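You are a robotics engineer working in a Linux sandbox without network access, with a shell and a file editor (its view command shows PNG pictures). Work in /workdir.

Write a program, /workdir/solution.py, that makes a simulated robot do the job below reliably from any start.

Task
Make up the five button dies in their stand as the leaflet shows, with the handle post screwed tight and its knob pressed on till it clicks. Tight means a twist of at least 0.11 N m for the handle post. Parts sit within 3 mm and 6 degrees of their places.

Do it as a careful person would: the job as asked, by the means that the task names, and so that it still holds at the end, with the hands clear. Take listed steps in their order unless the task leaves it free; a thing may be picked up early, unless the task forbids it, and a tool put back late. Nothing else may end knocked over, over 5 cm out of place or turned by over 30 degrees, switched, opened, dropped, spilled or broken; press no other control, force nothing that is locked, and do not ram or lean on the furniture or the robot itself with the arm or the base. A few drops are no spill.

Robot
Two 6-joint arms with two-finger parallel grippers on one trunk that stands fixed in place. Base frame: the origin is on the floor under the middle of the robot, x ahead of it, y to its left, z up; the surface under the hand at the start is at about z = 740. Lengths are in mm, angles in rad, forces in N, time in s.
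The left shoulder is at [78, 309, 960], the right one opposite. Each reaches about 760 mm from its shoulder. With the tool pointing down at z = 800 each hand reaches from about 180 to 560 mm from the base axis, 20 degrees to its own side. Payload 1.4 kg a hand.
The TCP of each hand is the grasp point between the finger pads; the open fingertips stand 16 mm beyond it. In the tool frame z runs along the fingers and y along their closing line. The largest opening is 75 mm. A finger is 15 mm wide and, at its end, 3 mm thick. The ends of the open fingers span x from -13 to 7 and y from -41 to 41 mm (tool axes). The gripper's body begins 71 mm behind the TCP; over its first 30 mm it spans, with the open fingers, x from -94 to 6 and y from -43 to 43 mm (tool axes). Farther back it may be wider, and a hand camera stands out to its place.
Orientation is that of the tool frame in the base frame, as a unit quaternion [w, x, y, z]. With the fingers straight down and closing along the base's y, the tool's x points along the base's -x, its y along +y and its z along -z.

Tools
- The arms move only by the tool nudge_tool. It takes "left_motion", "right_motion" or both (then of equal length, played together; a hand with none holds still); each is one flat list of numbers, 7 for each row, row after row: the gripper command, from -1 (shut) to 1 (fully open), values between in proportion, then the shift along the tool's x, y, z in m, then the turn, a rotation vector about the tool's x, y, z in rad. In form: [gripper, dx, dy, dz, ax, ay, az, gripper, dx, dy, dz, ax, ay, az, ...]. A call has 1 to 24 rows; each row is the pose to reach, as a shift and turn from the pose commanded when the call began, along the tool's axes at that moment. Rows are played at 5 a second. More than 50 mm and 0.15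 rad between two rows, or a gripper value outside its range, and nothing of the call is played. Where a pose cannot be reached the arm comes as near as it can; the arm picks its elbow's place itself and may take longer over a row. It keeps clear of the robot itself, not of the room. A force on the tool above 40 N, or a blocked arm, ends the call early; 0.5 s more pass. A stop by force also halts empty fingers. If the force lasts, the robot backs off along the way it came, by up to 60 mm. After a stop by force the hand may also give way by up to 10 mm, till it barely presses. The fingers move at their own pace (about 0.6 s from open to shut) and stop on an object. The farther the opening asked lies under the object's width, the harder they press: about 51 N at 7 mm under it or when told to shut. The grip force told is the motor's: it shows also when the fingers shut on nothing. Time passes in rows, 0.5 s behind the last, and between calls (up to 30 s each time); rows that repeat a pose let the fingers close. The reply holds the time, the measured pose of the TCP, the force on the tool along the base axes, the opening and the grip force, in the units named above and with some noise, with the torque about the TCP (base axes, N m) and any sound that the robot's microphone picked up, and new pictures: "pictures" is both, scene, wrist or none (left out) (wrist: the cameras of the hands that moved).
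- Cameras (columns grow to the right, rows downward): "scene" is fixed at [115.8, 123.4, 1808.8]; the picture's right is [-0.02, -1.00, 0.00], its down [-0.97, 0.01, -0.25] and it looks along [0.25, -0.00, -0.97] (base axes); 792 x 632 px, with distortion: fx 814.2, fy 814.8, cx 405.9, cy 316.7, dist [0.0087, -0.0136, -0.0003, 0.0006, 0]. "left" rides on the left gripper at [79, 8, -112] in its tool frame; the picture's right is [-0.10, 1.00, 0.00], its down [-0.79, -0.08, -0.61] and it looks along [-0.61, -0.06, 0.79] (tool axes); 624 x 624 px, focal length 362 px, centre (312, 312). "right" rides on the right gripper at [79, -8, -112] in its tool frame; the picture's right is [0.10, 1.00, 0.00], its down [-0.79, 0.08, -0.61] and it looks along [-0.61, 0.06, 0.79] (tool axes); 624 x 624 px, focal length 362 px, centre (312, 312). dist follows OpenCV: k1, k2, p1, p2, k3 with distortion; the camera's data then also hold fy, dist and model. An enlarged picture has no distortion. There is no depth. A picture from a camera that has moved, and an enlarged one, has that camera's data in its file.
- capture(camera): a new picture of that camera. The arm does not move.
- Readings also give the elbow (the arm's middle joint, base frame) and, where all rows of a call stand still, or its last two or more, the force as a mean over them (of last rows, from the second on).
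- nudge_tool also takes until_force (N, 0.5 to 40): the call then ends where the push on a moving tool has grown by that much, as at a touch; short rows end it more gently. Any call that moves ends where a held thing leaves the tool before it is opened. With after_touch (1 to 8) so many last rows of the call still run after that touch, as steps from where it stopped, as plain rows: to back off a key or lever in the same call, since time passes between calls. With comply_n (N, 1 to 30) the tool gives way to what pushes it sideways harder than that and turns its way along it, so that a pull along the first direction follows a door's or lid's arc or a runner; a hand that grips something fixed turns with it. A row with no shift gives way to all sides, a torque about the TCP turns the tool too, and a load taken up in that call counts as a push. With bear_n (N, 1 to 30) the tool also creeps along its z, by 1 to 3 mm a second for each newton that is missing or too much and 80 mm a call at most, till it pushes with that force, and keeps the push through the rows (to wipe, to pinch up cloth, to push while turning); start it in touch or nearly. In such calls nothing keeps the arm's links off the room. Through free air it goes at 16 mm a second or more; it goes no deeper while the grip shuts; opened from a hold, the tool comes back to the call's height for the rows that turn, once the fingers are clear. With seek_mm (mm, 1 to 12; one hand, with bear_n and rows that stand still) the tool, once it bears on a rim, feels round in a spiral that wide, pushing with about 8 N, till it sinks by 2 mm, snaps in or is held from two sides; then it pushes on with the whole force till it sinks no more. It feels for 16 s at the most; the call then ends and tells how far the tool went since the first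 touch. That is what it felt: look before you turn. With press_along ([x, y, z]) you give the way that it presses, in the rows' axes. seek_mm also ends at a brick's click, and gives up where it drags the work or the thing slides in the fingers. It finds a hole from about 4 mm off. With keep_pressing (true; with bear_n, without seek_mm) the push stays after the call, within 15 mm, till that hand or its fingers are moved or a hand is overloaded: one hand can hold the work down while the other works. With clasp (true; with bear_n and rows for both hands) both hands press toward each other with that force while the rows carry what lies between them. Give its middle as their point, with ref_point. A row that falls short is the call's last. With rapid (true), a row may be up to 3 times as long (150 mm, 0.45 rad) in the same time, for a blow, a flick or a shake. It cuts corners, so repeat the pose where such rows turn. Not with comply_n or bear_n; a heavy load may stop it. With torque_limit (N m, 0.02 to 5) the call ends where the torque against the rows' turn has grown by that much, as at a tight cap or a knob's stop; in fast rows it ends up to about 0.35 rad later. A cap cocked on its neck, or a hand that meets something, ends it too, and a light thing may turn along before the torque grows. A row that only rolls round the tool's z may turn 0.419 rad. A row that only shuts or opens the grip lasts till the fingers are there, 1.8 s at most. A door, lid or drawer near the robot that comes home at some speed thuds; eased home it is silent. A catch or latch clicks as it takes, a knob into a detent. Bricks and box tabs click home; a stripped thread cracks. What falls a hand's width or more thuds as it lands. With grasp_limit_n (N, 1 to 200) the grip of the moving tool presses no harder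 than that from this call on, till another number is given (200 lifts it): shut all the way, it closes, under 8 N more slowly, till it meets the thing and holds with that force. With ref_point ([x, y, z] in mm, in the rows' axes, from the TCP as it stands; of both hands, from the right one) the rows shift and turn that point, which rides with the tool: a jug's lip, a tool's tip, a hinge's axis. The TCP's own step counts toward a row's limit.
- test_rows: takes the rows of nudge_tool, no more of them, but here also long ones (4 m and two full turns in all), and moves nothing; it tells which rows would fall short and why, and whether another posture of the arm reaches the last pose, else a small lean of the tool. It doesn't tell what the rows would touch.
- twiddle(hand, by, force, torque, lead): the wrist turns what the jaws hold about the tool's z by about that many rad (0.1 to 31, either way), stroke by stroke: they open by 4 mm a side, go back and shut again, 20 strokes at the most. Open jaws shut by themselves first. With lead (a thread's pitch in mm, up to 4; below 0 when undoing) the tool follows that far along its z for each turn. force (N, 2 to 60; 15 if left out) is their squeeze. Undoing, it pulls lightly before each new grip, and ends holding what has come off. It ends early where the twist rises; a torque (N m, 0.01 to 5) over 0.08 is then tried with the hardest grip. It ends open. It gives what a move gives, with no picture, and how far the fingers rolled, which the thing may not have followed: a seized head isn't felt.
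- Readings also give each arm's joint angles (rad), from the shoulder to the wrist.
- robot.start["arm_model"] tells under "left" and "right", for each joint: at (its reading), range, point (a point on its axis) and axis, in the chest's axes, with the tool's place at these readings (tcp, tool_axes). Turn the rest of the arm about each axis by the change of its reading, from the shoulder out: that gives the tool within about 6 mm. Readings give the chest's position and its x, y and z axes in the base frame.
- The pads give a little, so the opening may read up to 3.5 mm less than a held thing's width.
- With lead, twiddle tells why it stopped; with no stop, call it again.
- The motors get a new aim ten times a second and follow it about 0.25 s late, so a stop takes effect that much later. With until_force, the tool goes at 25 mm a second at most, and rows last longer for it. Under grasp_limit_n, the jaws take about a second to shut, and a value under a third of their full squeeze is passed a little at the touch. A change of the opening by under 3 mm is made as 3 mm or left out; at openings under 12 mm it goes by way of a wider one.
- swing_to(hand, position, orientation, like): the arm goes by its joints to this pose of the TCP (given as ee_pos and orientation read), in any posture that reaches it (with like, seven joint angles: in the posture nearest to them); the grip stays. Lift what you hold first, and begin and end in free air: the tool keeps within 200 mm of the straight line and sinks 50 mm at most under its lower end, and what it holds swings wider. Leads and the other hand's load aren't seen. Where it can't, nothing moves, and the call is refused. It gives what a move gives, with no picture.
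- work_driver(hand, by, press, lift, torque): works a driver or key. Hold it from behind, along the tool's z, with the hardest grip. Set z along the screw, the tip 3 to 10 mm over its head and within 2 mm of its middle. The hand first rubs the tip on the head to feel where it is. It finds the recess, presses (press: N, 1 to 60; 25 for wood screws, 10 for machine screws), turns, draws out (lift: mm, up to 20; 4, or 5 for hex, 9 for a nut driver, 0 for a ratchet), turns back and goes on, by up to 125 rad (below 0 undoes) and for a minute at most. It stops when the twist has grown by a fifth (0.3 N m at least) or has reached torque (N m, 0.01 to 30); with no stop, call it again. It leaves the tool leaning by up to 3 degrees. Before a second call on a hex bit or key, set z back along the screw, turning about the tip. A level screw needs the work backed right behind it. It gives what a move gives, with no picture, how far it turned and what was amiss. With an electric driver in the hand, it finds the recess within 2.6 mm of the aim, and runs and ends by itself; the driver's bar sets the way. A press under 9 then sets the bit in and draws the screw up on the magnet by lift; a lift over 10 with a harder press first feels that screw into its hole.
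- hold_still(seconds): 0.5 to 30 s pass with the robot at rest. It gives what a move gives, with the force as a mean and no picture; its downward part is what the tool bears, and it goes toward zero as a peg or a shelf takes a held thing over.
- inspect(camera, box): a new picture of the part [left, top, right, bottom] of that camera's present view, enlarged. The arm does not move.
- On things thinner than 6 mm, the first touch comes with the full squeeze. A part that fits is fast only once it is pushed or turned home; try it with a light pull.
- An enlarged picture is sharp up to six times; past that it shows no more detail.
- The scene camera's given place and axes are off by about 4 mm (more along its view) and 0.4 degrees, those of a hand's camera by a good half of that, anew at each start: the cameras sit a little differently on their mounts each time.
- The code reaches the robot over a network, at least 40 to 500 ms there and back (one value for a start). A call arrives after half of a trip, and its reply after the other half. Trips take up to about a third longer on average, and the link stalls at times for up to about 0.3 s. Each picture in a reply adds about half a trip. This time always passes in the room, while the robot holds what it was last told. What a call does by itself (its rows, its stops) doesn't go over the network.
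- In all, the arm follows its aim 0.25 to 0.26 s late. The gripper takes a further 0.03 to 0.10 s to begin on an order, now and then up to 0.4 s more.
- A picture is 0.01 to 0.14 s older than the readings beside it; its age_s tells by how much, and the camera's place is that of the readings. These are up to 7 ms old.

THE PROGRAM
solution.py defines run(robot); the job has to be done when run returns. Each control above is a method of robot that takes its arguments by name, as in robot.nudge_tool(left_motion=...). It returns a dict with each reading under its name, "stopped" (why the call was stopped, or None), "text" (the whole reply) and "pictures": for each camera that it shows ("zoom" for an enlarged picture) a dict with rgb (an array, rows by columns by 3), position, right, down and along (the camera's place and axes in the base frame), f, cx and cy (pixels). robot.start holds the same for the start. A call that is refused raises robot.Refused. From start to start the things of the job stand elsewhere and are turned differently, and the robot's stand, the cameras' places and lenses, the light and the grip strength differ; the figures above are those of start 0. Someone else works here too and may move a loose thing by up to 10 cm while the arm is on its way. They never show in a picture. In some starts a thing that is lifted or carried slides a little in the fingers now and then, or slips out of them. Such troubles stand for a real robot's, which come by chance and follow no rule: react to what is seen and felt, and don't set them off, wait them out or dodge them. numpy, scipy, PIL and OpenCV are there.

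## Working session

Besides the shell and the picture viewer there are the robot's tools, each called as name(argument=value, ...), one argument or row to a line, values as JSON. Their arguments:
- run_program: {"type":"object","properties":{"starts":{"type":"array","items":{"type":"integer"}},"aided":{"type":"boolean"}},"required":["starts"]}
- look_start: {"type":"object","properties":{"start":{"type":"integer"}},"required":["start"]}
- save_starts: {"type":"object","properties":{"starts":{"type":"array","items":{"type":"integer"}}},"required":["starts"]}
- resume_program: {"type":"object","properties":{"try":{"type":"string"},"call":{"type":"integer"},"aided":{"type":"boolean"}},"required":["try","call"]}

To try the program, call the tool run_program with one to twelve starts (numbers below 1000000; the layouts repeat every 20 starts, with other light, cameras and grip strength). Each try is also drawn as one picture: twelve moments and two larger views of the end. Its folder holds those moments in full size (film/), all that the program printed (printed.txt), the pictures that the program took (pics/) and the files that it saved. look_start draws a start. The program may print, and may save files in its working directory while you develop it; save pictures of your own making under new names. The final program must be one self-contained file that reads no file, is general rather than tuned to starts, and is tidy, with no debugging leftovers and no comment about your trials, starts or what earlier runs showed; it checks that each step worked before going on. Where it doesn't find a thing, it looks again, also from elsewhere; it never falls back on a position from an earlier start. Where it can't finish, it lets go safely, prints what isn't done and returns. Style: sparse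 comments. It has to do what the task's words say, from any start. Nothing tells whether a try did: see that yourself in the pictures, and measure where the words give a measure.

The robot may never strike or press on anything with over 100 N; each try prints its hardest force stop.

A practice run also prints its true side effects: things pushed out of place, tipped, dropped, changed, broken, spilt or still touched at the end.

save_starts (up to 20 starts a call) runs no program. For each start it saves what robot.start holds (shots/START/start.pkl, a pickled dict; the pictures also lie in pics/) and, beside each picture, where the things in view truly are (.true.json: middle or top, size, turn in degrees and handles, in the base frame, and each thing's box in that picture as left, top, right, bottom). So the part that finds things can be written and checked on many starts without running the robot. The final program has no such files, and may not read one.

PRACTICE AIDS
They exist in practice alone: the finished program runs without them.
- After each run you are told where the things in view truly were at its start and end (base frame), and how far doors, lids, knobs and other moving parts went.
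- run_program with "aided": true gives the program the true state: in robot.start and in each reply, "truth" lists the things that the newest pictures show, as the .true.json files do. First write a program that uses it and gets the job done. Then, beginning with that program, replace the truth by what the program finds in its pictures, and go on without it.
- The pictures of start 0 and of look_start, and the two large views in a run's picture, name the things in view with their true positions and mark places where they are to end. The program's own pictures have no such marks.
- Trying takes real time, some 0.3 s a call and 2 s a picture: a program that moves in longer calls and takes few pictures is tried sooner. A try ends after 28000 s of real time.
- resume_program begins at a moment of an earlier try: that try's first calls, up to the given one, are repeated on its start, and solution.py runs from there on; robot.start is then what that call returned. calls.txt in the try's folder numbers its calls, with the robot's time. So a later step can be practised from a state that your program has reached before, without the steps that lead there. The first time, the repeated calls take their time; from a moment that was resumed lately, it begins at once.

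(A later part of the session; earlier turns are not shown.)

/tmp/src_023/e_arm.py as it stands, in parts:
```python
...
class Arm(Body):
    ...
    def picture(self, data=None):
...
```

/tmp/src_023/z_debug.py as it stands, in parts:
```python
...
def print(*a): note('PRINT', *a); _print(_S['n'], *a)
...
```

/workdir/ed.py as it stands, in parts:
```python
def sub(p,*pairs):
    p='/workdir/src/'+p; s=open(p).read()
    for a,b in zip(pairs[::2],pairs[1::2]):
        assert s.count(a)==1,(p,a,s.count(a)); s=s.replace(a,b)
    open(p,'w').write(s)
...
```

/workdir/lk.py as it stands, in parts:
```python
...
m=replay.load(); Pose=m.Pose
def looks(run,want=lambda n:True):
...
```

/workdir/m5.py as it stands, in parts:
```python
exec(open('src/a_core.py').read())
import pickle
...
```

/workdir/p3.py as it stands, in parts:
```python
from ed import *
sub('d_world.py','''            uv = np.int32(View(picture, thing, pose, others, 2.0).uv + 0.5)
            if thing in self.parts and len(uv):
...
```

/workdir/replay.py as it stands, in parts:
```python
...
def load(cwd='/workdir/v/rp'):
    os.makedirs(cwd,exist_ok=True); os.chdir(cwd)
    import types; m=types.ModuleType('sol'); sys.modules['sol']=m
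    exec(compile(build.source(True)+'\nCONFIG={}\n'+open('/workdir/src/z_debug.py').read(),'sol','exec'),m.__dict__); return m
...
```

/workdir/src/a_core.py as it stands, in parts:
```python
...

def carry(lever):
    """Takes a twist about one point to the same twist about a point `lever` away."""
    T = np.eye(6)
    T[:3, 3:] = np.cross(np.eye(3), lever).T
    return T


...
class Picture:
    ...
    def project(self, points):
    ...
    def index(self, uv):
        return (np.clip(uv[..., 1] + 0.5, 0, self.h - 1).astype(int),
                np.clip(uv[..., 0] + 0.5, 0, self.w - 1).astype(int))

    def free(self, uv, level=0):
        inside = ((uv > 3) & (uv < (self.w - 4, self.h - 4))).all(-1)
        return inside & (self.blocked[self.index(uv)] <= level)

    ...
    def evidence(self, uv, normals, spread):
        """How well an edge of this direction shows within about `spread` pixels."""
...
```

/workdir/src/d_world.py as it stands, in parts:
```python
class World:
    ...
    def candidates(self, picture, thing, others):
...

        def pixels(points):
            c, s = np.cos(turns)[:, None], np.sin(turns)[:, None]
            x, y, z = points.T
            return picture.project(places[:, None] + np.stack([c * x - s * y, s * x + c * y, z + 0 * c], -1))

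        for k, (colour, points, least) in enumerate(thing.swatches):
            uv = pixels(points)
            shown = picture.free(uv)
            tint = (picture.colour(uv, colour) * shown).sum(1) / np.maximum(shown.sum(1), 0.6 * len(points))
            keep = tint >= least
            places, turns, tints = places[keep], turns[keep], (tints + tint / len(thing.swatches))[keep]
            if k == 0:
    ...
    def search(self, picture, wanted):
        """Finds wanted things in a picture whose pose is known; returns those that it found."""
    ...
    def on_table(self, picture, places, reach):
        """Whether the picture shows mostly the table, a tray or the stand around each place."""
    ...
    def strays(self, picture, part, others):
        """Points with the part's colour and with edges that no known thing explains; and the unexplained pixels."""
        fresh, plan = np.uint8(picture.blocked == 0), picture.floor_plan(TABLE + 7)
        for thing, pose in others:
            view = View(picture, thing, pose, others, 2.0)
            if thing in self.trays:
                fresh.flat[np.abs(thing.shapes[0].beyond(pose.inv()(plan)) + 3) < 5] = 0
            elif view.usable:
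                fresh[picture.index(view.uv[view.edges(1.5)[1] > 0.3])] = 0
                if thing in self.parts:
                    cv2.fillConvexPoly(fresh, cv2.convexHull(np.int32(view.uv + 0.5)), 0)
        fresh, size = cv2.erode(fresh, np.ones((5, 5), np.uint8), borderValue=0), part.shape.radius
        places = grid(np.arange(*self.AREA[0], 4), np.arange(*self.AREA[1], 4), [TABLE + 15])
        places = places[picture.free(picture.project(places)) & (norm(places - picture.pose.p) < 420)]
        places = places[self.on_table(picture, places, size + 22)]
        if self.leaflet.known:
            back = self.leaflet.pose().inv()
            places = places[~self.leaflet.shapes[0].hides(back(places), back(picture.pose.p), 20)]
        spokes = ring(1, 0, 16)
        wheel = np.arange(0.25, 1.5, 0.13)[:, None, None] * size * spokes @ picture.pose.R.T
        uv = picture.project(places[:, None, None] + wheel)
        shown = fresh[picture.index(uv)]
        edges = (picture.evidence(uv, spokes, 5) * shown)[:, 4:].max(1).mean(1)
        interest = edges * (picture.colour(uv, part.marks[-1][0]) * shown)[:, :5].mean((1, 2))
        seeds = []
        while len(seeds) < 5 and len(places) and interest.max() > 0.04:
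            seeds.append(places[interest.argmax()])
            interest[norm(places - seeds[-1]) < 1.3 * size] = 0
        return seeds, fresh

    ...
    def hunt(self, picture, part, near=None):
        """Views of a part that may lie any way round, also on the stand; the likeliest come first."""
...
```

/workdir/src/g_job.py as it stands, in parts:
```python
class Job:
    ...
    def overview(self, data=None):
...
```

```bash
cd /workdir && cat > p6.py <<'EOF'
from ed import *
sub('a_core.py','''def carry(lever):
''','''def in_batches(function, *arrays):
    """Applies the function to a thousand rows at a time, to save memory."""
    return np.concatenate([function(*(a[i:i + 1000] for a in arrays)) for i in range(0, len(arrays[0]) or 1, 1000)])


def carry(lever):
''')
sub('d_world.py','''        def pixels(points):
            c, s = np.cos(turns)[:, None], np.sin(turns)[:, None]
            x, y, z = points.T
            return picture.project(places[:, None] + np.stack([c * x - s * y, s * x + c * y, z + 0 * c], -1))

        for k, (colour, points, least) in enumerate(thing.swatches):
            uv = pixels(points)
            shown = picture.free(uv)
            tint = (picture.colour(uv, colour) * shown).sum(1) / np.maximum(shown.sum(1), 0.6 * len(points))
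            keep = tint >= least
''','''        def tinted(places, turns):
            c, s = np.cos(turns)[:, None], np.sin(turns)[:, None]
            x, y, z = points.T
            uv = picture.project(places[:, None] + np.stack([c * x - s * y, s * x + c * y, z + 0 * c], -1))
            shown = picture.free(uv)
            return (picture.colour(uv, colour) * shown).sum(1) / np.maximum(shown.sum(1), 0.6 * len(points))

        for k, (colour, points, least) in enumerate(thing.swatches):
            tint = in_batches(tinted, places, turns)
            keep = tint >= least
''','''        places = places[self.on_table(picture, places, size + 22)]
''','''        places = places[in_batches(lambda some: self.on_table(picture, some, size + 22), places)]
''','''        uv = picture.project(places[:, None, None] + wheel)
        shown = fresh[picture.index(uv)]
        edges = (picture.evidence(uv, spokes, 5) * shown)[:, 4:].max(1).mean(1)
        interest = edges * (picture.colour(uv, part.marks[-1][0]) * shown)[:, :5].mean((1, 2))
        seeds = []
''','''
        def outlined(places):
            uv = picture.project(places[:, None, None] + wheel)
            shown = fresh[picture.index(uv)]
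            edges = (picture.evidence(uv, spokes, 5) * shown)[:, 4:].max(1).mean(1)
            return edges * (picture.colour(uv, part.marks[-1][0]) * shown)[:, :5].mean((1, 2))

        interest, seeds = in_batches(outlined, places), []
''')
EOF
python3 p6.py; cat > d2.py <<'EOF'
from lk import *
import resource,sys,time
rss=lambda:resource.getrusage(0).ru_maxrss//1024
print('loaded',rss())
for k in (28,34,25):
    class R: start=pickle.load(open('/workdir/runs/024_start%d/start.pkl'%k,'rb'))
    job=m.Job(R); t=time.time(); job.overview(R.start['pictures']['scene']); print(k,rss(),[t.known for t in job.world.furniture],time.time()-t)
for n,job,arm,pic in looks('023_start1',lambda n:n in(221,310)):
    print('pic',rss()); w=job.world
    for p in w.parts: p.known=False
    w.search(pic,w.parts); print('search',rss()); w.hunt(pic,w.parts[1]); print('hunt',rss())
EOF
python3 d2.py
```

```text
loaded 92
28 287 [False, True, True, False] 15.896484613418579
34 302 [True, True, True, True] 12.22576093673706
25 302 [False, False, True, False] 10.470766305923462
pic 302
search 302
hunt 302
pic 302
search 323
hunt 364
```

```bash
cd /workdir && for r in 18 21 22 24 26 27 30 31 33; do echo "== $r: $(grep -E 'lost|SLID|REVIEW|blocked|SLIP|TRACED|rename|text|REFUSED' runs/024_start$r/notes.txt | grep -v 'heard\|snap' | cut -c1-90 | sed -E 's/ +/ /g; s/\.[0-9]+//g' | tr '\n' ';' | cut -c1-700)"; grep twist runs/024_start$r/notes.txt | tail -1; done; grep -h "seated?" runs/024_*/notes.txt | sed -E 's/.*\[//; s/\]//' | awk '{a=sqrt($1*$1+$2*$2); if(a>ma)ma=a; if($3>mz)mz=$3; if($3<nz)nz=$3; if($4>mt)mt=$4; if(!mf||$5<mf)mf=$5; n++} END{print n,ma,nz,mz,mt,mf}'
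```

```text
== 18:  121 text nudge_tool stopped in row 14 (left hand): the torque grew by the amount asked; 195 text nudge_tool stopped in row 11 (left hand): the held thing left the tool; the c; 195 SLIP red anvil [367 328 740. ] [366 328 830]; 207 TRACED red anvil [363 377 758. ] 90 False; 233 TRACED red anvil [432 252 754. ] 90 False; 260 TRACED red anvil [438 310 740. ] 0 False; 398 SLID 0 0 [ 0 0 -1 0 -0 0. ]; 532 blocked [ 0 0 -0 ];
 126 twist [0.03 0.04 0.44] -4.16
== 21:  114 text nudge_tool stopped in row 4 (right hand): the torque grew by the amount asked; 154 text nudge_tool stopped in row 5 (right hand): the held thing left the tool; the c; 154 SLIP blue anvil [ 344 -381 740. ] [ 344 -381 816]; 166 TRACED blue anvil [ 339 -380 744. ] 0 False; 194 text nudge_tool stopped in row 7 (left hand): the held thing left the tool; the co; 194 SLIP red anvil [353 319 740. ] [352 320 834]; 206 TRACED red anvil [350 319 744. ] 0 False; 391 blocked [ 0 -0 -2 ];
 119 twist [ 0.11 -0.11  0.3 ] -4.19
== 22:  126 text nudge_tool stopped in row 15 (left hand): the torque grew by the amount asked;
 133 twist [0.12 0.1  0.36] -5.97
== 24:  129 text nudge_tool stopped in row 15 (left hand): the torque grew by the amount asked; 235 blocked [ 0 -0 -2]; 408 blocked [ 0 -0 -2]; 486 blocked [ 0 -0 -0]; 488 blocked [ 0 -0 -0]; 490 blocked [ 0 -0 -0]; 498 blocked [-0 -0 -0]; 500 blocked [-0 -0 -0];
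 134 twist [0.16 0.09 0.38] -4.35
== 26:  134 text nudge_tool stopped in row 16 (left hand): the torque grew by the amount asked; 232 blocked [ 0 -0 -2]; 508 blocked [ 0 -0 -2 ];
 139 twist [0.09 0.05 0.36] -4.55
== 27:  136 text nudge_tool stopped in row 3 (left hand): the torque grew by the amount asked;; 443 blocked [ 0 -0 -2]; 481 blocked [-0 -1 -3];
 141 twist [0.28 0.36 0.36] -4.28
== 30:  135 text nudge_tool stopped in row 17 (left hand): the torque grew by the amount asked; 217 blocked [-0 -0 -2]; 219 blocked [ 0 -0 -2]; 481 lost knob;
 152 twist [-0.06  0.08  0.33] -5.10
== 31:  131 text nudge_tool stopped in row 14 (left hand): the torque grew by the amount asked; 145 lost black plunger; 446 blocked [ 0 -1 -2]; 507 blocked [ 0 -0 -1];
 136 twist [0.07 0.06 0.28] -4.39
== 33:  134 text nudge_tool stopped in row 17 (left hand): the torque grew by the amount asked; 150 lost black plunger; 169 blocked [ 0 -0 -1]; 447 blocked [-1 0 -0]; 524 blocked [ 0 0 -1];
 141 twist [0.07 0.03 0.38] -5.43
154 0.904765 -4.75 1.92 3.48 0.60
```

```bash
cd /workdir && ls && wc -l src/*.py && cat build.py && cat e3.py
```

```text
__pycache__
build.py
cal1.py
cal2.pkl
cal2.py
cal3.pkl
cal3.py
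cal4.py
cal5.py
cpl.py
d1.py
d2.py
e1.py
e2.py
e3.py
ed.py
kin.py
lg.py
lk.py
m1.py
m2.py
m3.pkl
m3.py
m4.py
m5.py
m6.py
m7.py
mk1.py
mont.py
near.py
p3.py
p4.py
p5.py
p6.py
pics
replay.py
runs
shots
solution.py
src
start0
t1.py
t2.py
t3.py
t4.py
t5.py
t6.py
v
x1.py
x2.py
x3.py
   253 src/a_core.py
   162 src/b_shapes.py
   248 src/c_things.py
   346 src/d_world.py
   194 src/e_arm.py
   220 src/f_plan.py
   531 src/g_job.py
    76 src/z_debug.py
  2030 total
import glob,re,sys
def source(debug=True,upto='y'):
    s=''.join(open(f).read() for f in sorted(glob.glob('/workdir/src/[a-%s]_*.py'%upto)))
    if not debug: s=''.join(l for l in s.splitlines(True) if not l.rstrip().endswith('# dbg'))
    return s
if __name__=='__main__':
    final='final' in sys.argv
    s=source(not final)
    if not final: s+='\nCONFIG=%r\n'%dict(a.split('=') for a in sys.argv[1:])+open('/workdir/src/z_debug.py').read()
    open('/workdir/solution.py','w').write(s); compile(s,'solution.py','exec'); print(len(s.splitlines()),'lines')
def experiment(job):
    """practice only: drops some parts on purpose"""
    rng = np.random.default_rng(int(abs(job.robot.start['left_ee_pos'][0]) * 1000 + abs(job.robot.start['right_ee_pos'][1]) * 10) + int(CONFIG.get('seed', 0)))
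    parts = job.world.parts
    todo = set(rng.choice(np.arange(1, 16), int(CONFIG.get('drops', 5)), replace=False)) | {i for i in (0, 16) if rng.random() < .45}
    flips = {i for i in todo if i and rng.random() < .2}
    note('DROPS', sorted(todo), flips)
    bring, righting = Job.bring, Planner.righting
    def dropping(job, arm, place, height, yaws=YAWS):
        part = arm.held; i = parts.index(part)
        if i not in todo or part.lean is not None: return bring(job, arm, place, height, yaws)
        todo.discard(i)
        for other in job.arms:
            if other is not arm: job.park(other)
        costs = job.planner.costs(arm, part, place(), job.in_hand(arm)); yaw = YAWS[costs.argmin()]
        goal = job.aim(arm, place().raised(height + 12), yaw)
        if rng.random() < .4 and i not in flips:
            rows = job.planner.path(arm, goal)[0]; k = int(rng.uniform(.3, .9) * len(rows)); lo = max(k - 10, 0)
            arm.play(rows[:lo]); real = job.robot.nudge_tool
            def opened(**a):
                r = np.reshape(a[arm.side + '_motion'], (-1, 7)); r[k - lo:, 0] = 1; a[arm.side + '_motion'] = r.ravel().tolist(); return real(**a)
            job.robot.nudge_tool = opened; arm.play(rows[lo:k + 3]); del job.robot.nudge_tool; mode = 'moving'
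        else:
            for _ in range(60):
                c = part.pose().p + rng.uniform(.1, .8) * (place().p - part.pose().p) + rng.normal(size=3) * 15; c[2] = TABLE + rng.uniform(25, 60)
                grasp = job.in_hand(arm); theta = np.arctan2(grasp.R[0, 2], -grasp.R[2, 2])
                lean = theta + rng.choice([-1, 1]) * rng.uniform(35, 60) * DEG
                g = part.resting(tool_axes(0, lean) @ grasp.R.T) @ grasp; costs = job.planner.costs(arm, part, Pose(c), g)
                if costs.min() < 4 and job.stand.distance(c[None])[0] > 10: break
            else: return bring(job, arm, place, height, yaws)
            job.go(arm, Pose(c, rot(YAWS[costs.argmin()] * UP)) @ g); arm.grip(75); mode = 'tipped'
        note('DROP', part.name, mode, part.pose().p)
        arm.opening = 75; arm.shift(45 * UP); arm.grip(0); arm.grip(0); job.check_hold(arm)
        raise Mishap('drop failed')
    def flipping(self, arms, part):
        i = parts.index(part)
        if i in flips and abs(part.pose().tilt() - 1.57) < .25:
            flips.discard(i); P = part.pose(); shape = part.shape; waist = part.waist
            part.put(Pose(P(2 * waist * UP)).facing(-P.R[:, 2]), sigmas(1, 1, 1, 1)); step = righting(self, arms, part); part.put(P, sigmas(1, 1, 1, 1))
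            note('FLIP', part.name)
            if step: return step._replace(grasp=Pose(2 * waist * UP, rot([0, np.pi, 0])) @ step.grasp if step.grasp.R[2, 1] ** 2 < .5 else step.grasp)
        return righting(self, arms, part)
    Job.bring, Planner.righting = dropping, flipping
    try: job.work()
    except Unfinished as e: print(e)
    job.withdraw()
```

```bash
cd /workdir && cat src/a_core.py src/b_shapes.py src/c_things.py
```

```text
"""Makes up five button dies in their stand: post, anvils, sleeves, plungers, knob.

Every thing has an outline model that is fitted to the pictures. One Kalman filter holds the
places of the things and the error of each arm's readings, so each move is aimed by sight.
"""
import re
from itertools import islice, product
from typing import NamedTuple

import cv2
import numpy as np
from scipy.linalg import block_diag
from scipy.ndimage import maximum_filter1d
from scipy.optimize import linear_sum_assignment
from scipy.spatial.transform import Rotation

DEG = np.pi / 180
UP = np.array([0.0, 0.0, 1.0])
TABLE = 740.0
PLATFORM = np.array([166.0, 0, 862])  # a point on the front edge of the robot's own platform
TWIST = 0.11
YAWS = np.arange(0, 360, 15) * DEG

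# Ranges of log(red/green), log(blue/green) and log brightness, all relative to the table top.
COLOURS = {
    "table": ((-0.06, -0.07, -0.8), (0.06, 0.07, 0.6)),
    "pale": ((0.11, -0.02, -0.5), (0.26, 0.2, 1.5)),
    "ground": ((-0.05, -0.06, -0.6), (0.23, 0.18, 1.5)),
    "steel": ((-0.05, -0.06, -3), (0.3, 0.25, 1.5)),
    "black": ((0.1, -0.05, -3), (0.42, 0.22, -0.3)),
    "blue": ((-0.4, 0.38, -3), (0.25, 1, 1)),
    "red": ((0.72, -0.1, -3), (1.8, 0.3, 1)),
    "green": ((-0.8, -0.55, -3), (-0.05, -0.15, 1)),
    "yellow": ((0.1, -1.4, -0.4), (0.38, -0.48, 1)),
    "brass": ((0.25, -1, -1.2), (0.52, -0.28, 1)),
    "beech": ((0.27, -0.42, -0.6), (0.46, -0.2, 1)),
    "walnut": ((0.36, -0.32, -1.3), (0.75, 0.02, 0.2)),
}


class Mishap(Exception):
    """A step went wrong and can be tried anew."""


class Unfinished(Exception):
    """The job cannot go on."""


def rot(v):
    return cv2.Rodrigues(np.asarray(v, float))[0]


def rotvec(R):
    return Rotation.from_matrix(R).as_rotvec()


def norm(v):
    return np.linalg.norm(v, axis=-1)


def unit(v):
    return v / (norm(v)[..., None] + 1e-12)


def wrap(a):
    return (a + np.pi) % (2 * np.pi) - np.pi


def polar(r, a, z=0.0):
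    return np.stack(np.broadcast_arrays(r * np.cos(a), r * np.sin(a), z), -1).astype(float)


def ring(r, z, count=8):
    return polar(r, np.arange(count) * 2 * np.pi / count, z)


def grid(*axes):
    return np.stack(np.meshgrid(*axes, indexing="ij"), -1).reshape(-1, len(axes)).astype(float)


def span(reach, step):
    return np.arange(-int(reach / step), int(reach / step) + 1) * step


def in_batches(function, *arrays):
    """Applies the function to a thousand rows at a time, to save memory."""
    return np.concatenate([function(*(a[i:i + 1000] for a in arrays)) for i in range(0, len(arrays[0]) or 1, 1000)])


def carry(lever):
    """Takes a twist about one point to the same twist about a point `lever` away."""
    T = np.eye(6)
    T[:3, 3:] = np.cross(np.eye(3), lever).T
    return T


def outside(*excesses):
    """Signed distance from a box, given how far each coordinate lies beyond it."""
    e = np.stack(np.broadcast_arrays(*excesses))
    return np.sqrt((np.maximum(e, 0) ** 2).sum(0)) + np.minimum(e.max(0), 0)


class Pose:
    def __init__(self, p=(0, 0, 0), R=None):
        self.p = np.array(p, float)
        self.R = np.eye(3) if R is None else np.array(R, float)

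    def __matmul__(self, other):
        return Pose(self.p + self.R @ other.p, self.R @ other.R)

    def __call__(self, points):
        return np.asarray(points, float) @ self.R.T + self.p

    def inv(self):
        return Pose(-self.R.T @ self.p, self.R.T)

    def moved(self, d):
        """Shifted by d[:3] and, if given, turned by d[3:] about its own origin."""
        return Pose(self.p + d[:3], rot(d[3:]) @ self.R if len(d) == 6 else self.R)

    def raised(self, height):
        return self.moved(height * UP)

    def minus(self, other):
        return np.r_[self.p - other.p, rotvec(self.R @ other.R.T)]

    def tilt(self):
        return np.arccos(np.clip(self.R[2, 2], -1, 1))

    def facing(self, axis):
        """Turned so that z lies along the axis and y is level."""
        return Pose(self.p, rot(np.arctan2(axis[1], axis[0]) * UP) @ rot([0, np.arctan2(norm(axis[:2]), axis[2]), 0]))


class Picture:
    """An image with its lens; `pose` has the camera's right, down and along as axes."""

    def __init__(self, data):
        self.rgb = np.asarray(data["rgb"], np.float32)
        self.h, self.w = self.rgb.shape[:2]
        self.f = float(data["f"])
        self.focal = np.array([self.f, data.get("fy") or self.f])
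        self.centre = np.array([data["cx"], data["cy"]]) - 0.5
        self.dist = data.get("dist")
        axes = np.c_[data["right"], data["down"], data["along"]]
        self.pose = Pose(data["position"], Rotation.from_matrix(axes).as_matrix())
        self.blocked = np.zeros((self.h, self.w), np.uint8)
        logs = np.log(cv2.GaussianBlur(self.rgb, (0, 0), 0.8) + 12)
        self.tones = np.dstack([logs[..., 0] - logs[..., 1], logs[..., 2] - logs[..., 1], logs.mean(2)])
        self.cache = {}

    def balance(self, reference):
        """Refers the colours to the table top, measured anew where enough of it shows."""
        a, b, light = self.tones[::4, ::4].reshape(-1, 3).T
        green = (a < -0.07) & (a + b < -0.18) & (b > -0.32) & (light > 4.2)
        if green.mean() > 0.06:
            reference = np.median([a[green], b[green], light[green]], 1)
        self.tones -= np.float32(reference)
        return reference

    def mask_platform(self):
        if self.pose.p[2] > PLATFORM[2] + 20:
            a, b, c = np.cross(PLATFORM + (4, 0, 0) - self.pose.p, (0, 1, 0)) @ self.pose.R
            u, v = np.arange(self.w) - self.centre[0], np.arange(self.h) - self.centre[1]
            self.blocked[a * u + b * v[:, None] + c * self.f < 0] = 2

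    def project(self, points):
        q = (points - self.pose.p) @ self.pose.R
        xy = q[..., :2] / np.maximum(q[..., 2:], 1.0)
        if self.dist is not None:
            k1, k2, p1, p2 = self.dist[:4]
            x, y = xy[..., 0], xy[..., 1]
            r2 = np.minimum(x * x + y * y, 1.0)
            k = 1 + r2 * (k1 + k2 * r2)
            xy = np.stack([x * k + 2 * p1 * x * y + p2 * (r2 + 2 * x * x),
                           y * k + 2 * p2 * x * y + p1 * (r2 + 2 * y * y)], -1)
        return xy * self.focal + self.centre

    def on_ray(self, point, height):
        """Where the line of sight through the point has this height."""
        sight = point - self.pose.p
        return point + sight * (height - point[..., 2:]) / sight[..., 2:]

    def floor_plan(self, height):
        """For each pixel, the point at this height that it shows."""
        rays = (grid(np.arange(self.h), np.arange(self.w), [1])[:, [1, 0, 2]] - (*self.centre, 0)) / (*self.focal, 1)
        return self.on_ray(self.pose(rays), height)

    def scale(self, point):
        """Pixels per millimetre at this point."""
        return self.f / max((point - self.pose.p) @ self.pose.R[:, 2], 80.0)

    def slope(self, points, normals, about):
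        """Pixels moved along each image normal for a twist of the points about `about`."""
        q = (points - self.pose.p) @ self.pose.R
        along = -(normals * q[:, :2]).sum(1) / q[:, 2]
        G = (np.c_[normals, along] * (self.f / q[:, 2:])) @ self.pose.R.T
        return np.c_[G, np.cross(points - about, G)]

    def index(self, uv):
        return (np.clip(uv[..., 1] + 0.5, 0, self.h - 1).astype(int),
                np.clip(uv[..., 0] + 0.5, 0, self.w - 1).astype(int))

    def free(self, uv, level=0):
        inside = ((uv > 3) & (uv < (self.w - 4, self.h - 4))).all(-1)
        return inside & (self.blocked[self.index(uv)] <= level)

    def colour(self, uv, name):
        if name not in self.cache:
            low, high = np.float32(COLOURS[name])
            excess = np.maximum(np.maximum(low - self.tones, self.tones - high), 0) / np.float32((0.05, 0.05, 0.2))
            self.cache[name] = np.exp(-(excess ** 2).sum(2))
        return self.cache[name][self.index(uv)]

    def gradients(self, blur, by_hue=False):
        """Colour gradients as the relative height of a step edge."""
        if (blur, by_hue) not in self.cache:
            smooth = cv2.GaussianBlur(self.rgb, (0, 0), blur)
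            grey = smooth.mean(2, keepdims=True)
            mixed = 0.1 * grey + 2.5 * (smooth - grey) if by_hue else 0.58 * grey + 1.5 * (smooth - grey)
            scale = float(np.hypot(blur, 1.0)) * 2.5 / 8 / (cv2.GaussianBlur(grey, (0, 0), 2 * blur + 1)[..., None] + 35)
            self.cache[blur, by_hue] = [cv2.Sobel(mixed, cv2.CV_32F, dx, 1 - dx) * scale for dx in (1, 0)]
        return self.cache[blur, by_hue]

    def edges(self, uv, normals, reach, by_hue=False):
        """For each point: offset along its normal to the likeliest edge within reach, and its quality."""
        blur = 1.4 if by_hue or reach > 4.5 else 0.8
        t = span(reach + 1.2 * blur, 0.6 * blur)
        probes = np.float32(uv[:, None] + t[None, :, None] * normals[:, None])
        gx, gy = (cv2.remap(g, probes, None, cv2.INTER_LINEAR, borderMode=cv2.BORDER_REPLICATE)
                  for g in self.gradients(blur, by_hue))
        nx, ny = normals[:, :1, None], normals[:, 1:, None]
        across = norm(gx * nx + gy * ny)
        aligned = np.maximum(across - 1.5 * norm(gy * nx - gx * ny), 0)[:, 1:-1]
        a, b, c = across[:, :-2], across[:, 1:-1], across[:, 2:]
        quality = aligned ** 2 / (aligned ** 2 + 0.07 ** 2) * ((b > a) & (b >= c))
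        offset = t[1:-1] + 0.6 * blur * np.clip(0.5 * (a - c) / np.minimum(a - 2 * b + c, -1e-9), -1, 1)
        best = np.argmax(quality * b ** 0.3 * np.exp(-(offset / reach) ** 2), 1)
        rows = np.arange(len(uv))
        return offset[rows, best], quality[rows, best]

    def evidence(self, uv, normals, spread):
        """How well an edge of this direction shows within about `spread` pixels."""
        if ("evidence", spread) not in self.cache:
            gx, gy = self.gradients(0.8 if spread < 5 else 1.4)
            xx, yy, xy = (gx * gx).sum(2), (gy * gy).sum(2), (gx * gy).sum(2)
            angle, power = np.arctan2(2 * xy, xx - yy), np.hypot(xx - yy, 2 * xy)
            disc = cv2.getStructuringElement(cv2.MORPH_ELLIPSE, (spread, spread))
            maps = [power / (power + 0.1 ** 2) * np.maximum(np.cos(angle - k * np.pi / 4), 0) ** 3 for k in range(8)]
            self.cache["evidence", spread] = np.stack(
                [cv2.GaussianBlur(cv2.dilate(np.float32(m), disc), (0, 0), 0.3 + 0.35 * spread) for m in maps])
        k = np.rint(np.arctan2(normals[..., 1], normals[..., 0]) * 8 / np.pi).astype(int) % 8
        return self.cache["evidence", spread][(k,) + self.index(uv)]


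class Solid:
    """A turned solid. Rows of the profile: radius, height, and whether that circle shows as a line."""

    def __init__(self, profile, bore=0.0, at=(0, 0, 0)):
        self.profile = np.array(profile, float)
        self.at = np.array(at, float)
        r, z = self.profile[:, 0], self.profile[:, 1]
        self.radius, self.height = r.max(), z.max()
        self.faces = unit(np.c_[np.diff(z), -np.diff(r)])
        self.tubes = np.array([(bore, min(r[i], r[i + 1]), z[i], z[i + 1])
                               for i in range(len(r) - 1) if z[i + 1] > z[i] + 0.3])

    def lines(self, eye, spacing):
        """Points and tangents of the outline and creases as seen from `eye`."""
        eye = eye - self.at
        rho, phi = np.hypot(eye[0], eye[1]) + 1e-6, np.arctan2(eye[1], eye[0])
        r, z, marked = self.profile.T
        count = np.where(r > 0, np.clip(2 * np.pi * r / spacing, 16, 120), 0).astype(int)
        i = np.repeat(np.arange(len(r)), count)
        a = (np.arange(len(i)) - np.repeat(np.cumsum(count) - count, count)) * 2 * np.pi / count[i]
        toward = np.c_[rho * np.cos(a - phi) - r[i], eye[2] - z[i]]
        below = (self.faces[np.maximum(i - 1, 0)] * toward).sum(1) > 0
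        above = (self.faces[np.minimum(i, len(r) - 2)] * toward).sum(1) > 0
        keep = (below != above) | (below & (marked[i] > 0))
        points, tangents = [polar(r[i], a, z[i])[keep]], [polar(1.0, a + np.pi / 2)[keep]]
        for k, (nr, nz) in enumerate(self.faces):
            c = (r[k] - nz * (eye[2] - z[k]) / nr) / rho if nr > 0.05 else 2.0
            if abs(c) < 1:
                n = int(np.hypot(r[k + 1] - r[k], z[k + 1] - z[k]) * rho / norm(eye) / spacing + 0.5)
                for side in (1, -1) if n else ():
                    ends = polar(r[k:k + 2], phi + side * np.arccos(c), z[k:k + 2])
                    points.append(ends[0] + np.outer((np.arange(n) + 0.5) / n, ends[1] - ends[0]))
                    tangents.append(np.tile(unit(ends[1] - ends[0]), (n, 1)))
        return np.concatenate(points) + self.at, np.concatenate(tangents)

    def skin(self, spacing):
        """Points all over the surface, and the normals there."""
        points, normals = [], []
        for a, b, face in zip(self.profile[:, :2], self.profile[1:, :2], self.faces):
            count = int(norm(b - a) / spacing + 0.7)
            points += [ring(*a + (b - a) * (i + 0.5) / count, 12) for i in range(count)]
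            normals += [ring(*face, 12)] * count
        return np.concatenate(points), np.concatenate(normals)

    def hides(self, points, eye, grow):
        p = points - self.at
        d = eye - points
        d[:, 2] = np.where(np.abs(d[:, 2]) < 1e-6, 1e-6, d[:, 2])
        inner, outer, z0, z1 = self.tubes.T
        ta = np.clip((z0 - grow - p[:, 2:]) / d[:, 2:], 0, 1)
        tb = np.clip((z1 + grow - p[:, 2:]) / d[:, 2:], 0, 1)
        t0, t1 = np.minimum(ta, tb), np.maximum(ta, tb)
        A, B, C = ((u[:, :2] * v[:, :2]).sum(1)[:, None] for u, v in ((d, d), (d, p), (p, p)))
        nearest = np.clip(-B / (A + 1e-9), t0, t1)
        near, first, last = (A * t * t + 2 * B * t + C for t in (nearest, t0, t1))
        past_bore = (np.maximum(first, last) > (inner - grow) ** 2) | (inner == 0)
        return ((t1 > t0) & (near < (outer + grow) ** 2) & past_bore).any(1)

    def distance(self, points):
        p = points - self.at
        return outside(np.hypot(p[:, 0], p[:, 1]) - self.radius, -p[:, 2], p[:, 2] - self.height)


class Wire:
    """Straight edges along a path."""

    def __init__(self, path):
        self.path = np.array(path, float)

    def lines(self, eye, spacing):
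        a, b = self.path[:-1], self.path[1:]
        count = np.clip(norm(b - a) / spacing, 1, 30).astype(int)
        i = np.repeat(np.arange(len(a)), count)
        t = np.concatenate([(np.arange(n) + 0.5) / n for n in count])
        return a[i] + t[:, None] * (b - a)[i], unit(b - a)[i]

    def hides(self, points, eye, grow):
        return np.zeros(len(points), bool)


class Tray(Wire):
    HALF, RIM, FLOOR = np.array([151.2, 126.2]), 11.4, 4.0

    def __init__(self):
        a, b = self.HALF
        super().__init__([(x, y, self.RIM) for x, y in ((a, -b), (a, b), (-a, b), (-a, -b), (a, -b))])

    def lines(self, eye, spacing):
        """The rim's outer edge, without the round corners and the sides whose outer wall shows."""
< truncated 12 characters >ts, tangents = super().lines(eye, spacing)
        facing = (np.cross(tangents, UP) * unit(eye - points)).sum(1)
        straight = (self.HALF - np.abs(points[:, :2])).max(1) > 15
        points[facing > 0, 2] = 0
        keep = straight & ((facing < 0.05) | (eye[2] > 600))
        return points[keep], tangents[keep]

    def beyond(self, points):
        return outside(*(np.abs(points[:, :2]) - self.HALF).T)

    def distance(self, points):
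        return outside(np.abs(self.beyond(points) + 2) - 4, points[:, 2] - self.RIM - 1.5)


class Leaflet(Wire):
    """A board that leans back from its lower edge."""
    HALF, LENGTH, LEAN = 210.0, 302.0, 30 * DEG
    SLOPE = np.array([np.sin(LEAN), 0, np.cos(LEAN)])
    FACE = np.array([-np.cos(LEAN), 0, np.sin(LEAN)])

    def __init__(self):
        corners = [(0, 1), (0, -1), (1, -1), (1, 1), (0, 1)]
        super().__init__([self.point(up * self.LENGTH, side * self.HALF) for up, side in corners])

    def point(self, up, side):
        return up * self.SLOPE + (0, side, 2)

    def hides(self, points, eye, grow):
        behind, before = -(points @ self.FACE), max(eye @ self.FACE, 1.0)
        hit = points + (eye - points) * (np.maximum(behind, 0) / (np.maximum(behind, 0) + before))[:, None]
        return (behind > 4) & (np.abs(hit[:, 1]) < self.HALF + grow) & (hit @ self.SLOPE < self.LENGTH + grow)

    def distance(self, points):
        return outside(points @ self.FACE, np.abs(points[:, 1]) - self.HALF, points @ self.SLOPE - self.LENGTH)


DIES = {"black": 19.0, "blue": 16.5, "red": 14.0, "green": 11.5, "yellow": 9.5}
SIZED, FASTENED = ("anvil", "sleeve"), ("post", "knob")
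SOCKETS = {colour: polar(64.1, -72 * DEG * i) for i, colour in enumerate(DIES)}

DISC = Solid([(0, 5, 0), (97, 5, 0), (97, 21.8, 0), (94.8, 24, 0), (0, 24, 0)])
STUD = Solid([(3.8, 24, 0), (3.8, 37, 1), (3, 38, 0), (0, 38, 0)])
POST = Solid([(0, 0, 0), (12.8, 0, 1), (12.8, 15, 0), (13, 15.01, 1), (13, 62, 0), (9.5, 76, 0), (11.1, 88, 1),
              (5, 88, 1), (5, 99, 0), (4, 100, 1), (0, 100, 0)])
KNOB = Solid([(0, 0, 0), (13, 0, 0), (19, 6, 0), (20, 12.5, 0), (19.5, 18, 0), (15.3, 25.5, 0), (6.6, 29.7, 0), (0, 30, 0)])

# A finger's silhouette in the tool frame, with y counted outward from half the opening.
FINGER = np.array([(7.7, 23.5, -52.5), (6.8, 7.4, -11.6), (6.6, 2.6, 16), (5.3, 0.5, 16.8), (-4.8, 0.5, 16.9),
                   (-15.4, 0.2, 4.3), (-31.1, 1.2, -13.2), (-41.4, 1.7, -25.9)])
FINGERTIP = np.array([0.5, 0, 16])
FINGER_ROOT = np.array([(9, 3, -62), (9, 25, -62), (-70, 2, -62), (-70, 25, -62)])


def socket(colour):
    r = DIES[colour]
    return Solid([(r + 8.5, 24.1, 1), (r + 5, 24.1, 1), (r + 5, 37.5, 0), (r + 4.5, 38, 1), (r - 1.6, 38, 1),
                  (r - 2.7, 36.9, 1), (r - 2.7, 24.1, 0)], bore=r - 2.7, at=SOCKETS[colour])


def anvil(r):
    return Solid([(0, 0, 0), (r - 3, 0, 1), (r - 3, 12, 0), (r, 12, 1), (r, 27, 1), (r - 1, 28, 1),
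                  (r - 2.1, 28, r < 12), (0, 28, 0)])


def sleeve(r):
    return Solid([(r + 0.3, 0, 1), (r + 4.2, 0, 1), (r + 4.2, 29.5, 1), (r + 3.7, 30, 0), (r + 1.35, 30, 1),
                  (r + 0.3, 28.85, 1), (r + 0.3, 0, 0)], bore=r + 0.3)


def plunger(r):
    return Solid([(0, 0, 0), (r, 0, 1), (r, 20, 0), (r + 3, 20, 1), (r + 3, 33, 0), (r, 37, 1), (0, 37, 0)])

# For a part that has fallen: the height of its waist, the tilt (degrees) from which it still rights
# itself, the tilts at which it rests on a flat top, and its colours between two heights.
BUILDS = {
    "post": (42, 8, (0, 90), [("beech", 16, 55), ("beech", 55, 88)]),
    "anvil": (17, 12, (0, 90, 180), [("steel", 0, 28)]),
    "sleeve": (15, 15, (0, 90), [("brass", 0, 30)]),
    "plunger": (25, 12, (0, 81, 180), [("ground", 0, 19), ("", 20, 37)]),
    "knob": (12.5, 15, (0, 180), [("walnut", 0, 30)]),
}


def sigmas(across, up, tilt, turn):
    return np.array([across, across, up, tilt * DEG, tilt * DEG, turn * DEG])


class Belief:
    """Mean and covariance of all the corrections to poses."""

    def __init__(self):
        self.x, self.P = np.zeros(0), np.zeros((0, 0))

    def grow(self, count):
        self.x = np.r_[self.x, np.zeros(count)]
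        self.P = block_diag(self.P, np.zeros((count, count)))
        return np.arange(len(self.x) - count, len(self.x))

    def copy(self):
        return self.x.copy(), self.P.copy()

    def fade(self, block, keep, spread):
        """Keeps a share of what is known about these entries and adds new doubt."""
        self.x[block] *= keep
        self.P[block] *= keep
        self.P[:, block] *= keep
        self.P[block, block] += np.square(spread)


class Body:
    """A frame whose pose in its parent is uncertain by a twist that the belief holds."""

    def __init__(self, belief):
        self.belief, self.block = belief, belief.grow(6)
        self.parent, self.base = None, Pose()

    def local(self):
        return self.base.moved(self.belief.x[self.block])

    def pose(self):
        return self.parent.pose() @ self.local() if self.parent else self.local()

    def motion(self, point):
        """How the belief's entries move this body, as a twist about the point."""
        M = self.parent.motion(point) if self.parent else np.zeros((6, len(self.belief.x)))
        R = self.parent.pose().R if self.parent else np.eye(3)
        M[:, self.block] += carry(point - self.pose().p) @ block_diag(R, R)
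        return M

    def put(self, pose, spread, parent=None):
        self.parent, self.base = parent, pose
        self.belief.fade(self.block, 0, spread)

    def loosen(self, spread):
        self.belief.fade(self.block, 1, spread)

    def attach(self, parent):
        """Hands the body to another parent; its pose and the doubt about it stay."""
        pose, frame = self.pose(), parent.pose() if parent else Pose()
        M = self.motion(pose.p) - (parent.motion(pose.p) if parent else 0)
        T = np.eye(len(self.belief.x))
        T[self.block] = block_diag(frame.R.T, frame.R.T) @ M
        self.belief.P = T @ self.belief.P @ T.T
        self.belief.x[self.block] = 0
        self.parent, self.base = parent, frame.inv() @ pose


class Thing(Body):
    """Something in the room. Swatches are points of known colour; slack is the model's own error."""
    behind_fingers, fallen = True, False

    def __init__(self, belief, name, shapes, radius, swatches=(), turns=(0,), slack=0.05):
        super().__init__(belief)
        self.name, self.shapes, self.radius = name, shapes, radius
        self.swatches, self.turns, self.slack = swatches, np.array(turns), slack
        self.middle = np.zeros(3)
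        self.placed = self.known = False

    def put(self, pose, spread, parent=None):
        super().put(pose, spread, parent)
        self.placed = self.known = True

    def distance(self, points):
        local = self.pose().inv()(points)
        return np.min([shape.distance(local) for shape in self.shapes], 0)


class Part(Thing):
    """Goes to `seat` in the stand, the last `depth` mm guided; the fingertips hold it `hold` above its foot."""

    def __init__(self, belief, kind, colour, shape, swatch, seat, depth, hold):
        around = ("ground", ring(shape.radius + 9, 0, 12), 0.35)
        super().__init__(belief, f"{colour} {kind}".strip(), [shape], max(shape.radius, shape.height / 2),
                         [swatch + (0.55,), around])
        self.kind, self.colour, self.shape = kind, colour, shape
        self.seat, self.depth, self.hold = seat, depth, hold
        self.width = 2 * shape.radius
        self.middle = shape.height / 2 * UP
        self.votes, self.lean = np.zeros(len(DIES)), None
        self.entered, self.fast = False, kind not in FASTENED
        self.waist, tipping, poises, marks = BUILDS[kind]
        self.tipping, self.poises = tipping * DEG, np.multiply(poises, DEG)
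        self.marks = [(name or colour, low, high) for name, low, high in marks]
        self.skin, self.normals = shape.skin(7)

    def extent(self, way):
        """How far the part reaches from its foot in a direction given in its own frame."""
        r, z = self.shape.profile[:, :2].T
        return (z * way[2] + r * norm(way[:2])).max()

    def breadth(self, grasp):
        return self.shape.height if abs(grasp.R[2, 1]) > 0.7 else 2 * self.shape.radius

    def rise(self, tool):
        """The lift that takes the fingertips well above the part."""
        return self.pose().p[2] + self.extent(self.pose().R[2]) - tool(FINGERTIP)[2] + 14

    def resting(self, R):
        """The pose with these axes that has the middle over the origin and the lowest point level with it."""
        return Pose(self.extent(-R[2]) * UP - (R @ self.middle) * (1, 1, 0), R)

    def lose(self):
        self.attach(None)
        self.known, self.fallen = False, True

    def attitudes(self, tilt=None):
        """The ways to rest at this tilt, or at any."""
        step = max(4.5 / self.radius, 0.13)
        tilts = np.linspace(0, np.pi, 2 * int(1.4 / step) + 1) if tilt is None else [tilt]
        return [self.resting(rot(turn * UP) @ rot([0, tilt, 0])) for tilt in tilts if self.kind != "sleeve" or tilt < 1.6
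                for turn in np.arange(0, 2 * np.pi, step / (np.sin(tilt) + 0.01))]


def make_parts(belief):
    """The parts in the leaflet's order."""
    shaft = np.concatenate([ring(6, z, 4) for z in (40, 60, 85)])
    parts = [Part(belief, "post", "", POST, ("beech", shaft), 24 * UP, 14, 32)]
    parts += [Part(belief, "anvil", c, anvil(r), ("pale", ring(0.6 * r, 28)), SOCKETS[c] + 26 * UP, 12, 18)
              for c, r in DIES.items()]
    parts += [Part(belief, "sleeve", c, sleeve(r), ("brass", ring(r + 2.4, 30)), SOCKETS[c] + 38 * UP, 16, 11)
              for c, r in DIES.items()]
    parts += [Part(belief, "plunger", c, plunger(r), (c, ring(0.8 * r, 35)), SOCKETS[c] + 54 * UP, 14, 19)
              for c, r in DIES.items()]
    return parts + [Part(belief, "knob", "", KNOB, ("walnut", ring(12, 24)), 112 * UP, 12, 7)]


def make_stand(belief):
    bands = [(c, SOCKETS[c] + ring(r + 6.8, 24, 10), 0.0) for c, r in DIES.items()]
    swatches = [("walnut", np.r_[ring(88, 24, 16), ring(25, 24, 4)], 0.3)] + bands
    return Thing(belief, "stand", [DISC, STUD] + [socket(c) for c in DIES], 97, swatches, np.arange(0, 360, 6) * DEG)


def make_tray(belief):
    tray = Tray()
    edge = tray.lines(1000 * UP, 45)[0]
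    swatches = [("pale", ring(112, 4, 16), 0.35), ("pale", edge * (0.92, 0.9, 0.4), 0.35),
                ("table", edge * (1.1, 1.12, 0), 0.2)]
    return Thing(belief, "tray", [tray], 195, swatches, span(45, 3) * DEG, slack=0.4)


def make_leaflet(belief):
    board = Leaflet()
    sides = np.linspace(-200, 200, 9)
    face = np.array([board.point(up, side) for up in (60, 140, 220) for side in sides[2:-2]])
    margin = np.array([board.point(10, side) for side in sides] +
                      [board.point(up, side) for up in (60, 120, 180, 240) for side in (-202, 202)])
    swatches = [("pale", face, 0.2), ("pale", margin, 0.4), ("table", grid([-14], sides, [0]), 0.3),
                ("table", grid([20, 50, 80], [-300, -260, 260, 300], [0]), 0.2)]
    leaflet = Thing(belief, "leaflet", [board], 260, swatches, span(45, 2) * DEG, slack=4.0)
    leaflet.middle = board.point(board.LENGTH / 2, 0)
    return leaflet


class View:
    """The part of a thing's outline that a picture would show."""

    def __init__(self, picture, thing, pose, others=(), spacing=5.0, whole=False):
        self.picture, self.thing, self.pose, eye = picture, thing, pose, picture.pose.p
        self.middle = pose(thing.middle)
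        self.scale = picture.scale(self.middle)
        own_eye = pose.inv()(eye)
        lines = [shape.lines(own_eye, spacing / self.scale) for shape in thing.shapes]
        points, tangents = (np.concatenate(column) for column in zip(*lines))
        shown = ~np.any([shape.hides(points, own_eye, -0.35) for shape in thing.shapes], 0)
        points, tangents = pose(points[shown]), tangents[shown] @ pose.R.T
        uv = picture.project(points)
        shown = picture.free(uv, 0 if thing.behind_fingers else 1) | whole
        sight = self.middle - eye
        for other, other_pose in others:
            aside = other_pose(other.middle) - eye
            aside -= sight * np.clip(aside @ sight / (sight @ sight), 0, 1)
            if other is not thing and shown.any() and norm(aside) < 1.4 * (thing.radius + other.radius):
                back = other_pose.inv()
                for shape in other.shapes:
                    shown &= ~shape.hides(back(points), back(eye), -0.35 if other.behind_fingers else 0.8)
        self.share = shown.sum() / max(len(shown), 1)
        self.points, self.uv = points[shown], uv[shown]
        along = unit(picture.project(self.points + 0.1 * tangents[shown]) - self.uv)
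        self.normals = np.c_[along[:, 1], -along[:, 0]]
        self.slope = picture.slope(self.points, self.normals, pose.p)
        self.usable = len(self.uv) >= 10

    def edges(self, reach):
        """Offsets to the picture's edges and their quality; a tray is told from the table by hue."""
        wide = 2 if reach > 2 and self.thing.radius > 60 else 1
        return self.picture.edges(self.uv, self.normals, reach * wide, self.thing.name == "tray")

    def even(self):
        """Weights that count a stretch once where several lines fall together."""
        return 1 / np.exp(-(norm(self.uv[:, None] - self.uv) / 5) ** 2).sum(1)

    def match(self, weights=None):
        """The share of the outline that lies on edges."""
        if not self.usable:
            return 0.0
        offset, quality = self.edges(1.5)
        return float(np.average(quality * np.exp(-(offset / 1.7) ** 2), weights=weights))

    def tint(self, shifts):
        """How well a part's colours show with its outline shifted by these pixels."""
        part, eye, shares = self.thing, self.pose.inv()(self.picture.pose.p), []
        points = part.skin[(unit(eye - part.skin) * part.normals).sum(1) > 0.35]
        points = points[~part.shape.hides(points, eye, -0.35)]
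        for name, low, high in part.marks:
            uv = self.picture.project(self.pose(points[(low <= points[:, 2]) & (points[:, 2] <= high)]))
            uv = uv[self.picture.free(uv)]
            if len(uv) > 3:
                shares.append(self.picture.colour(uv + shifts[:, None], name).mean(1))
        return np.minimum(1, 0.3 + np.min(shares, 0) + 0.2 * np.mean(shares, 0)) if shares else np.full(len(shifts), 0.3)

    def absent(self):
        """Whether the picture shows clearly that the thing is not there."""
        if self.scale < 0.9 or unit(self.picture.pose.p - self.middle)[2] < 0.45:
            return False
        if self.thing.name == "stand":
            return self.share > 0.15 and self.match() < 0.45
        if self.thing.name == "tray":
            return self.share > 0.25 and self.match() < 0.1
        return self.share > 0.5 and self.match() < 0.3
```

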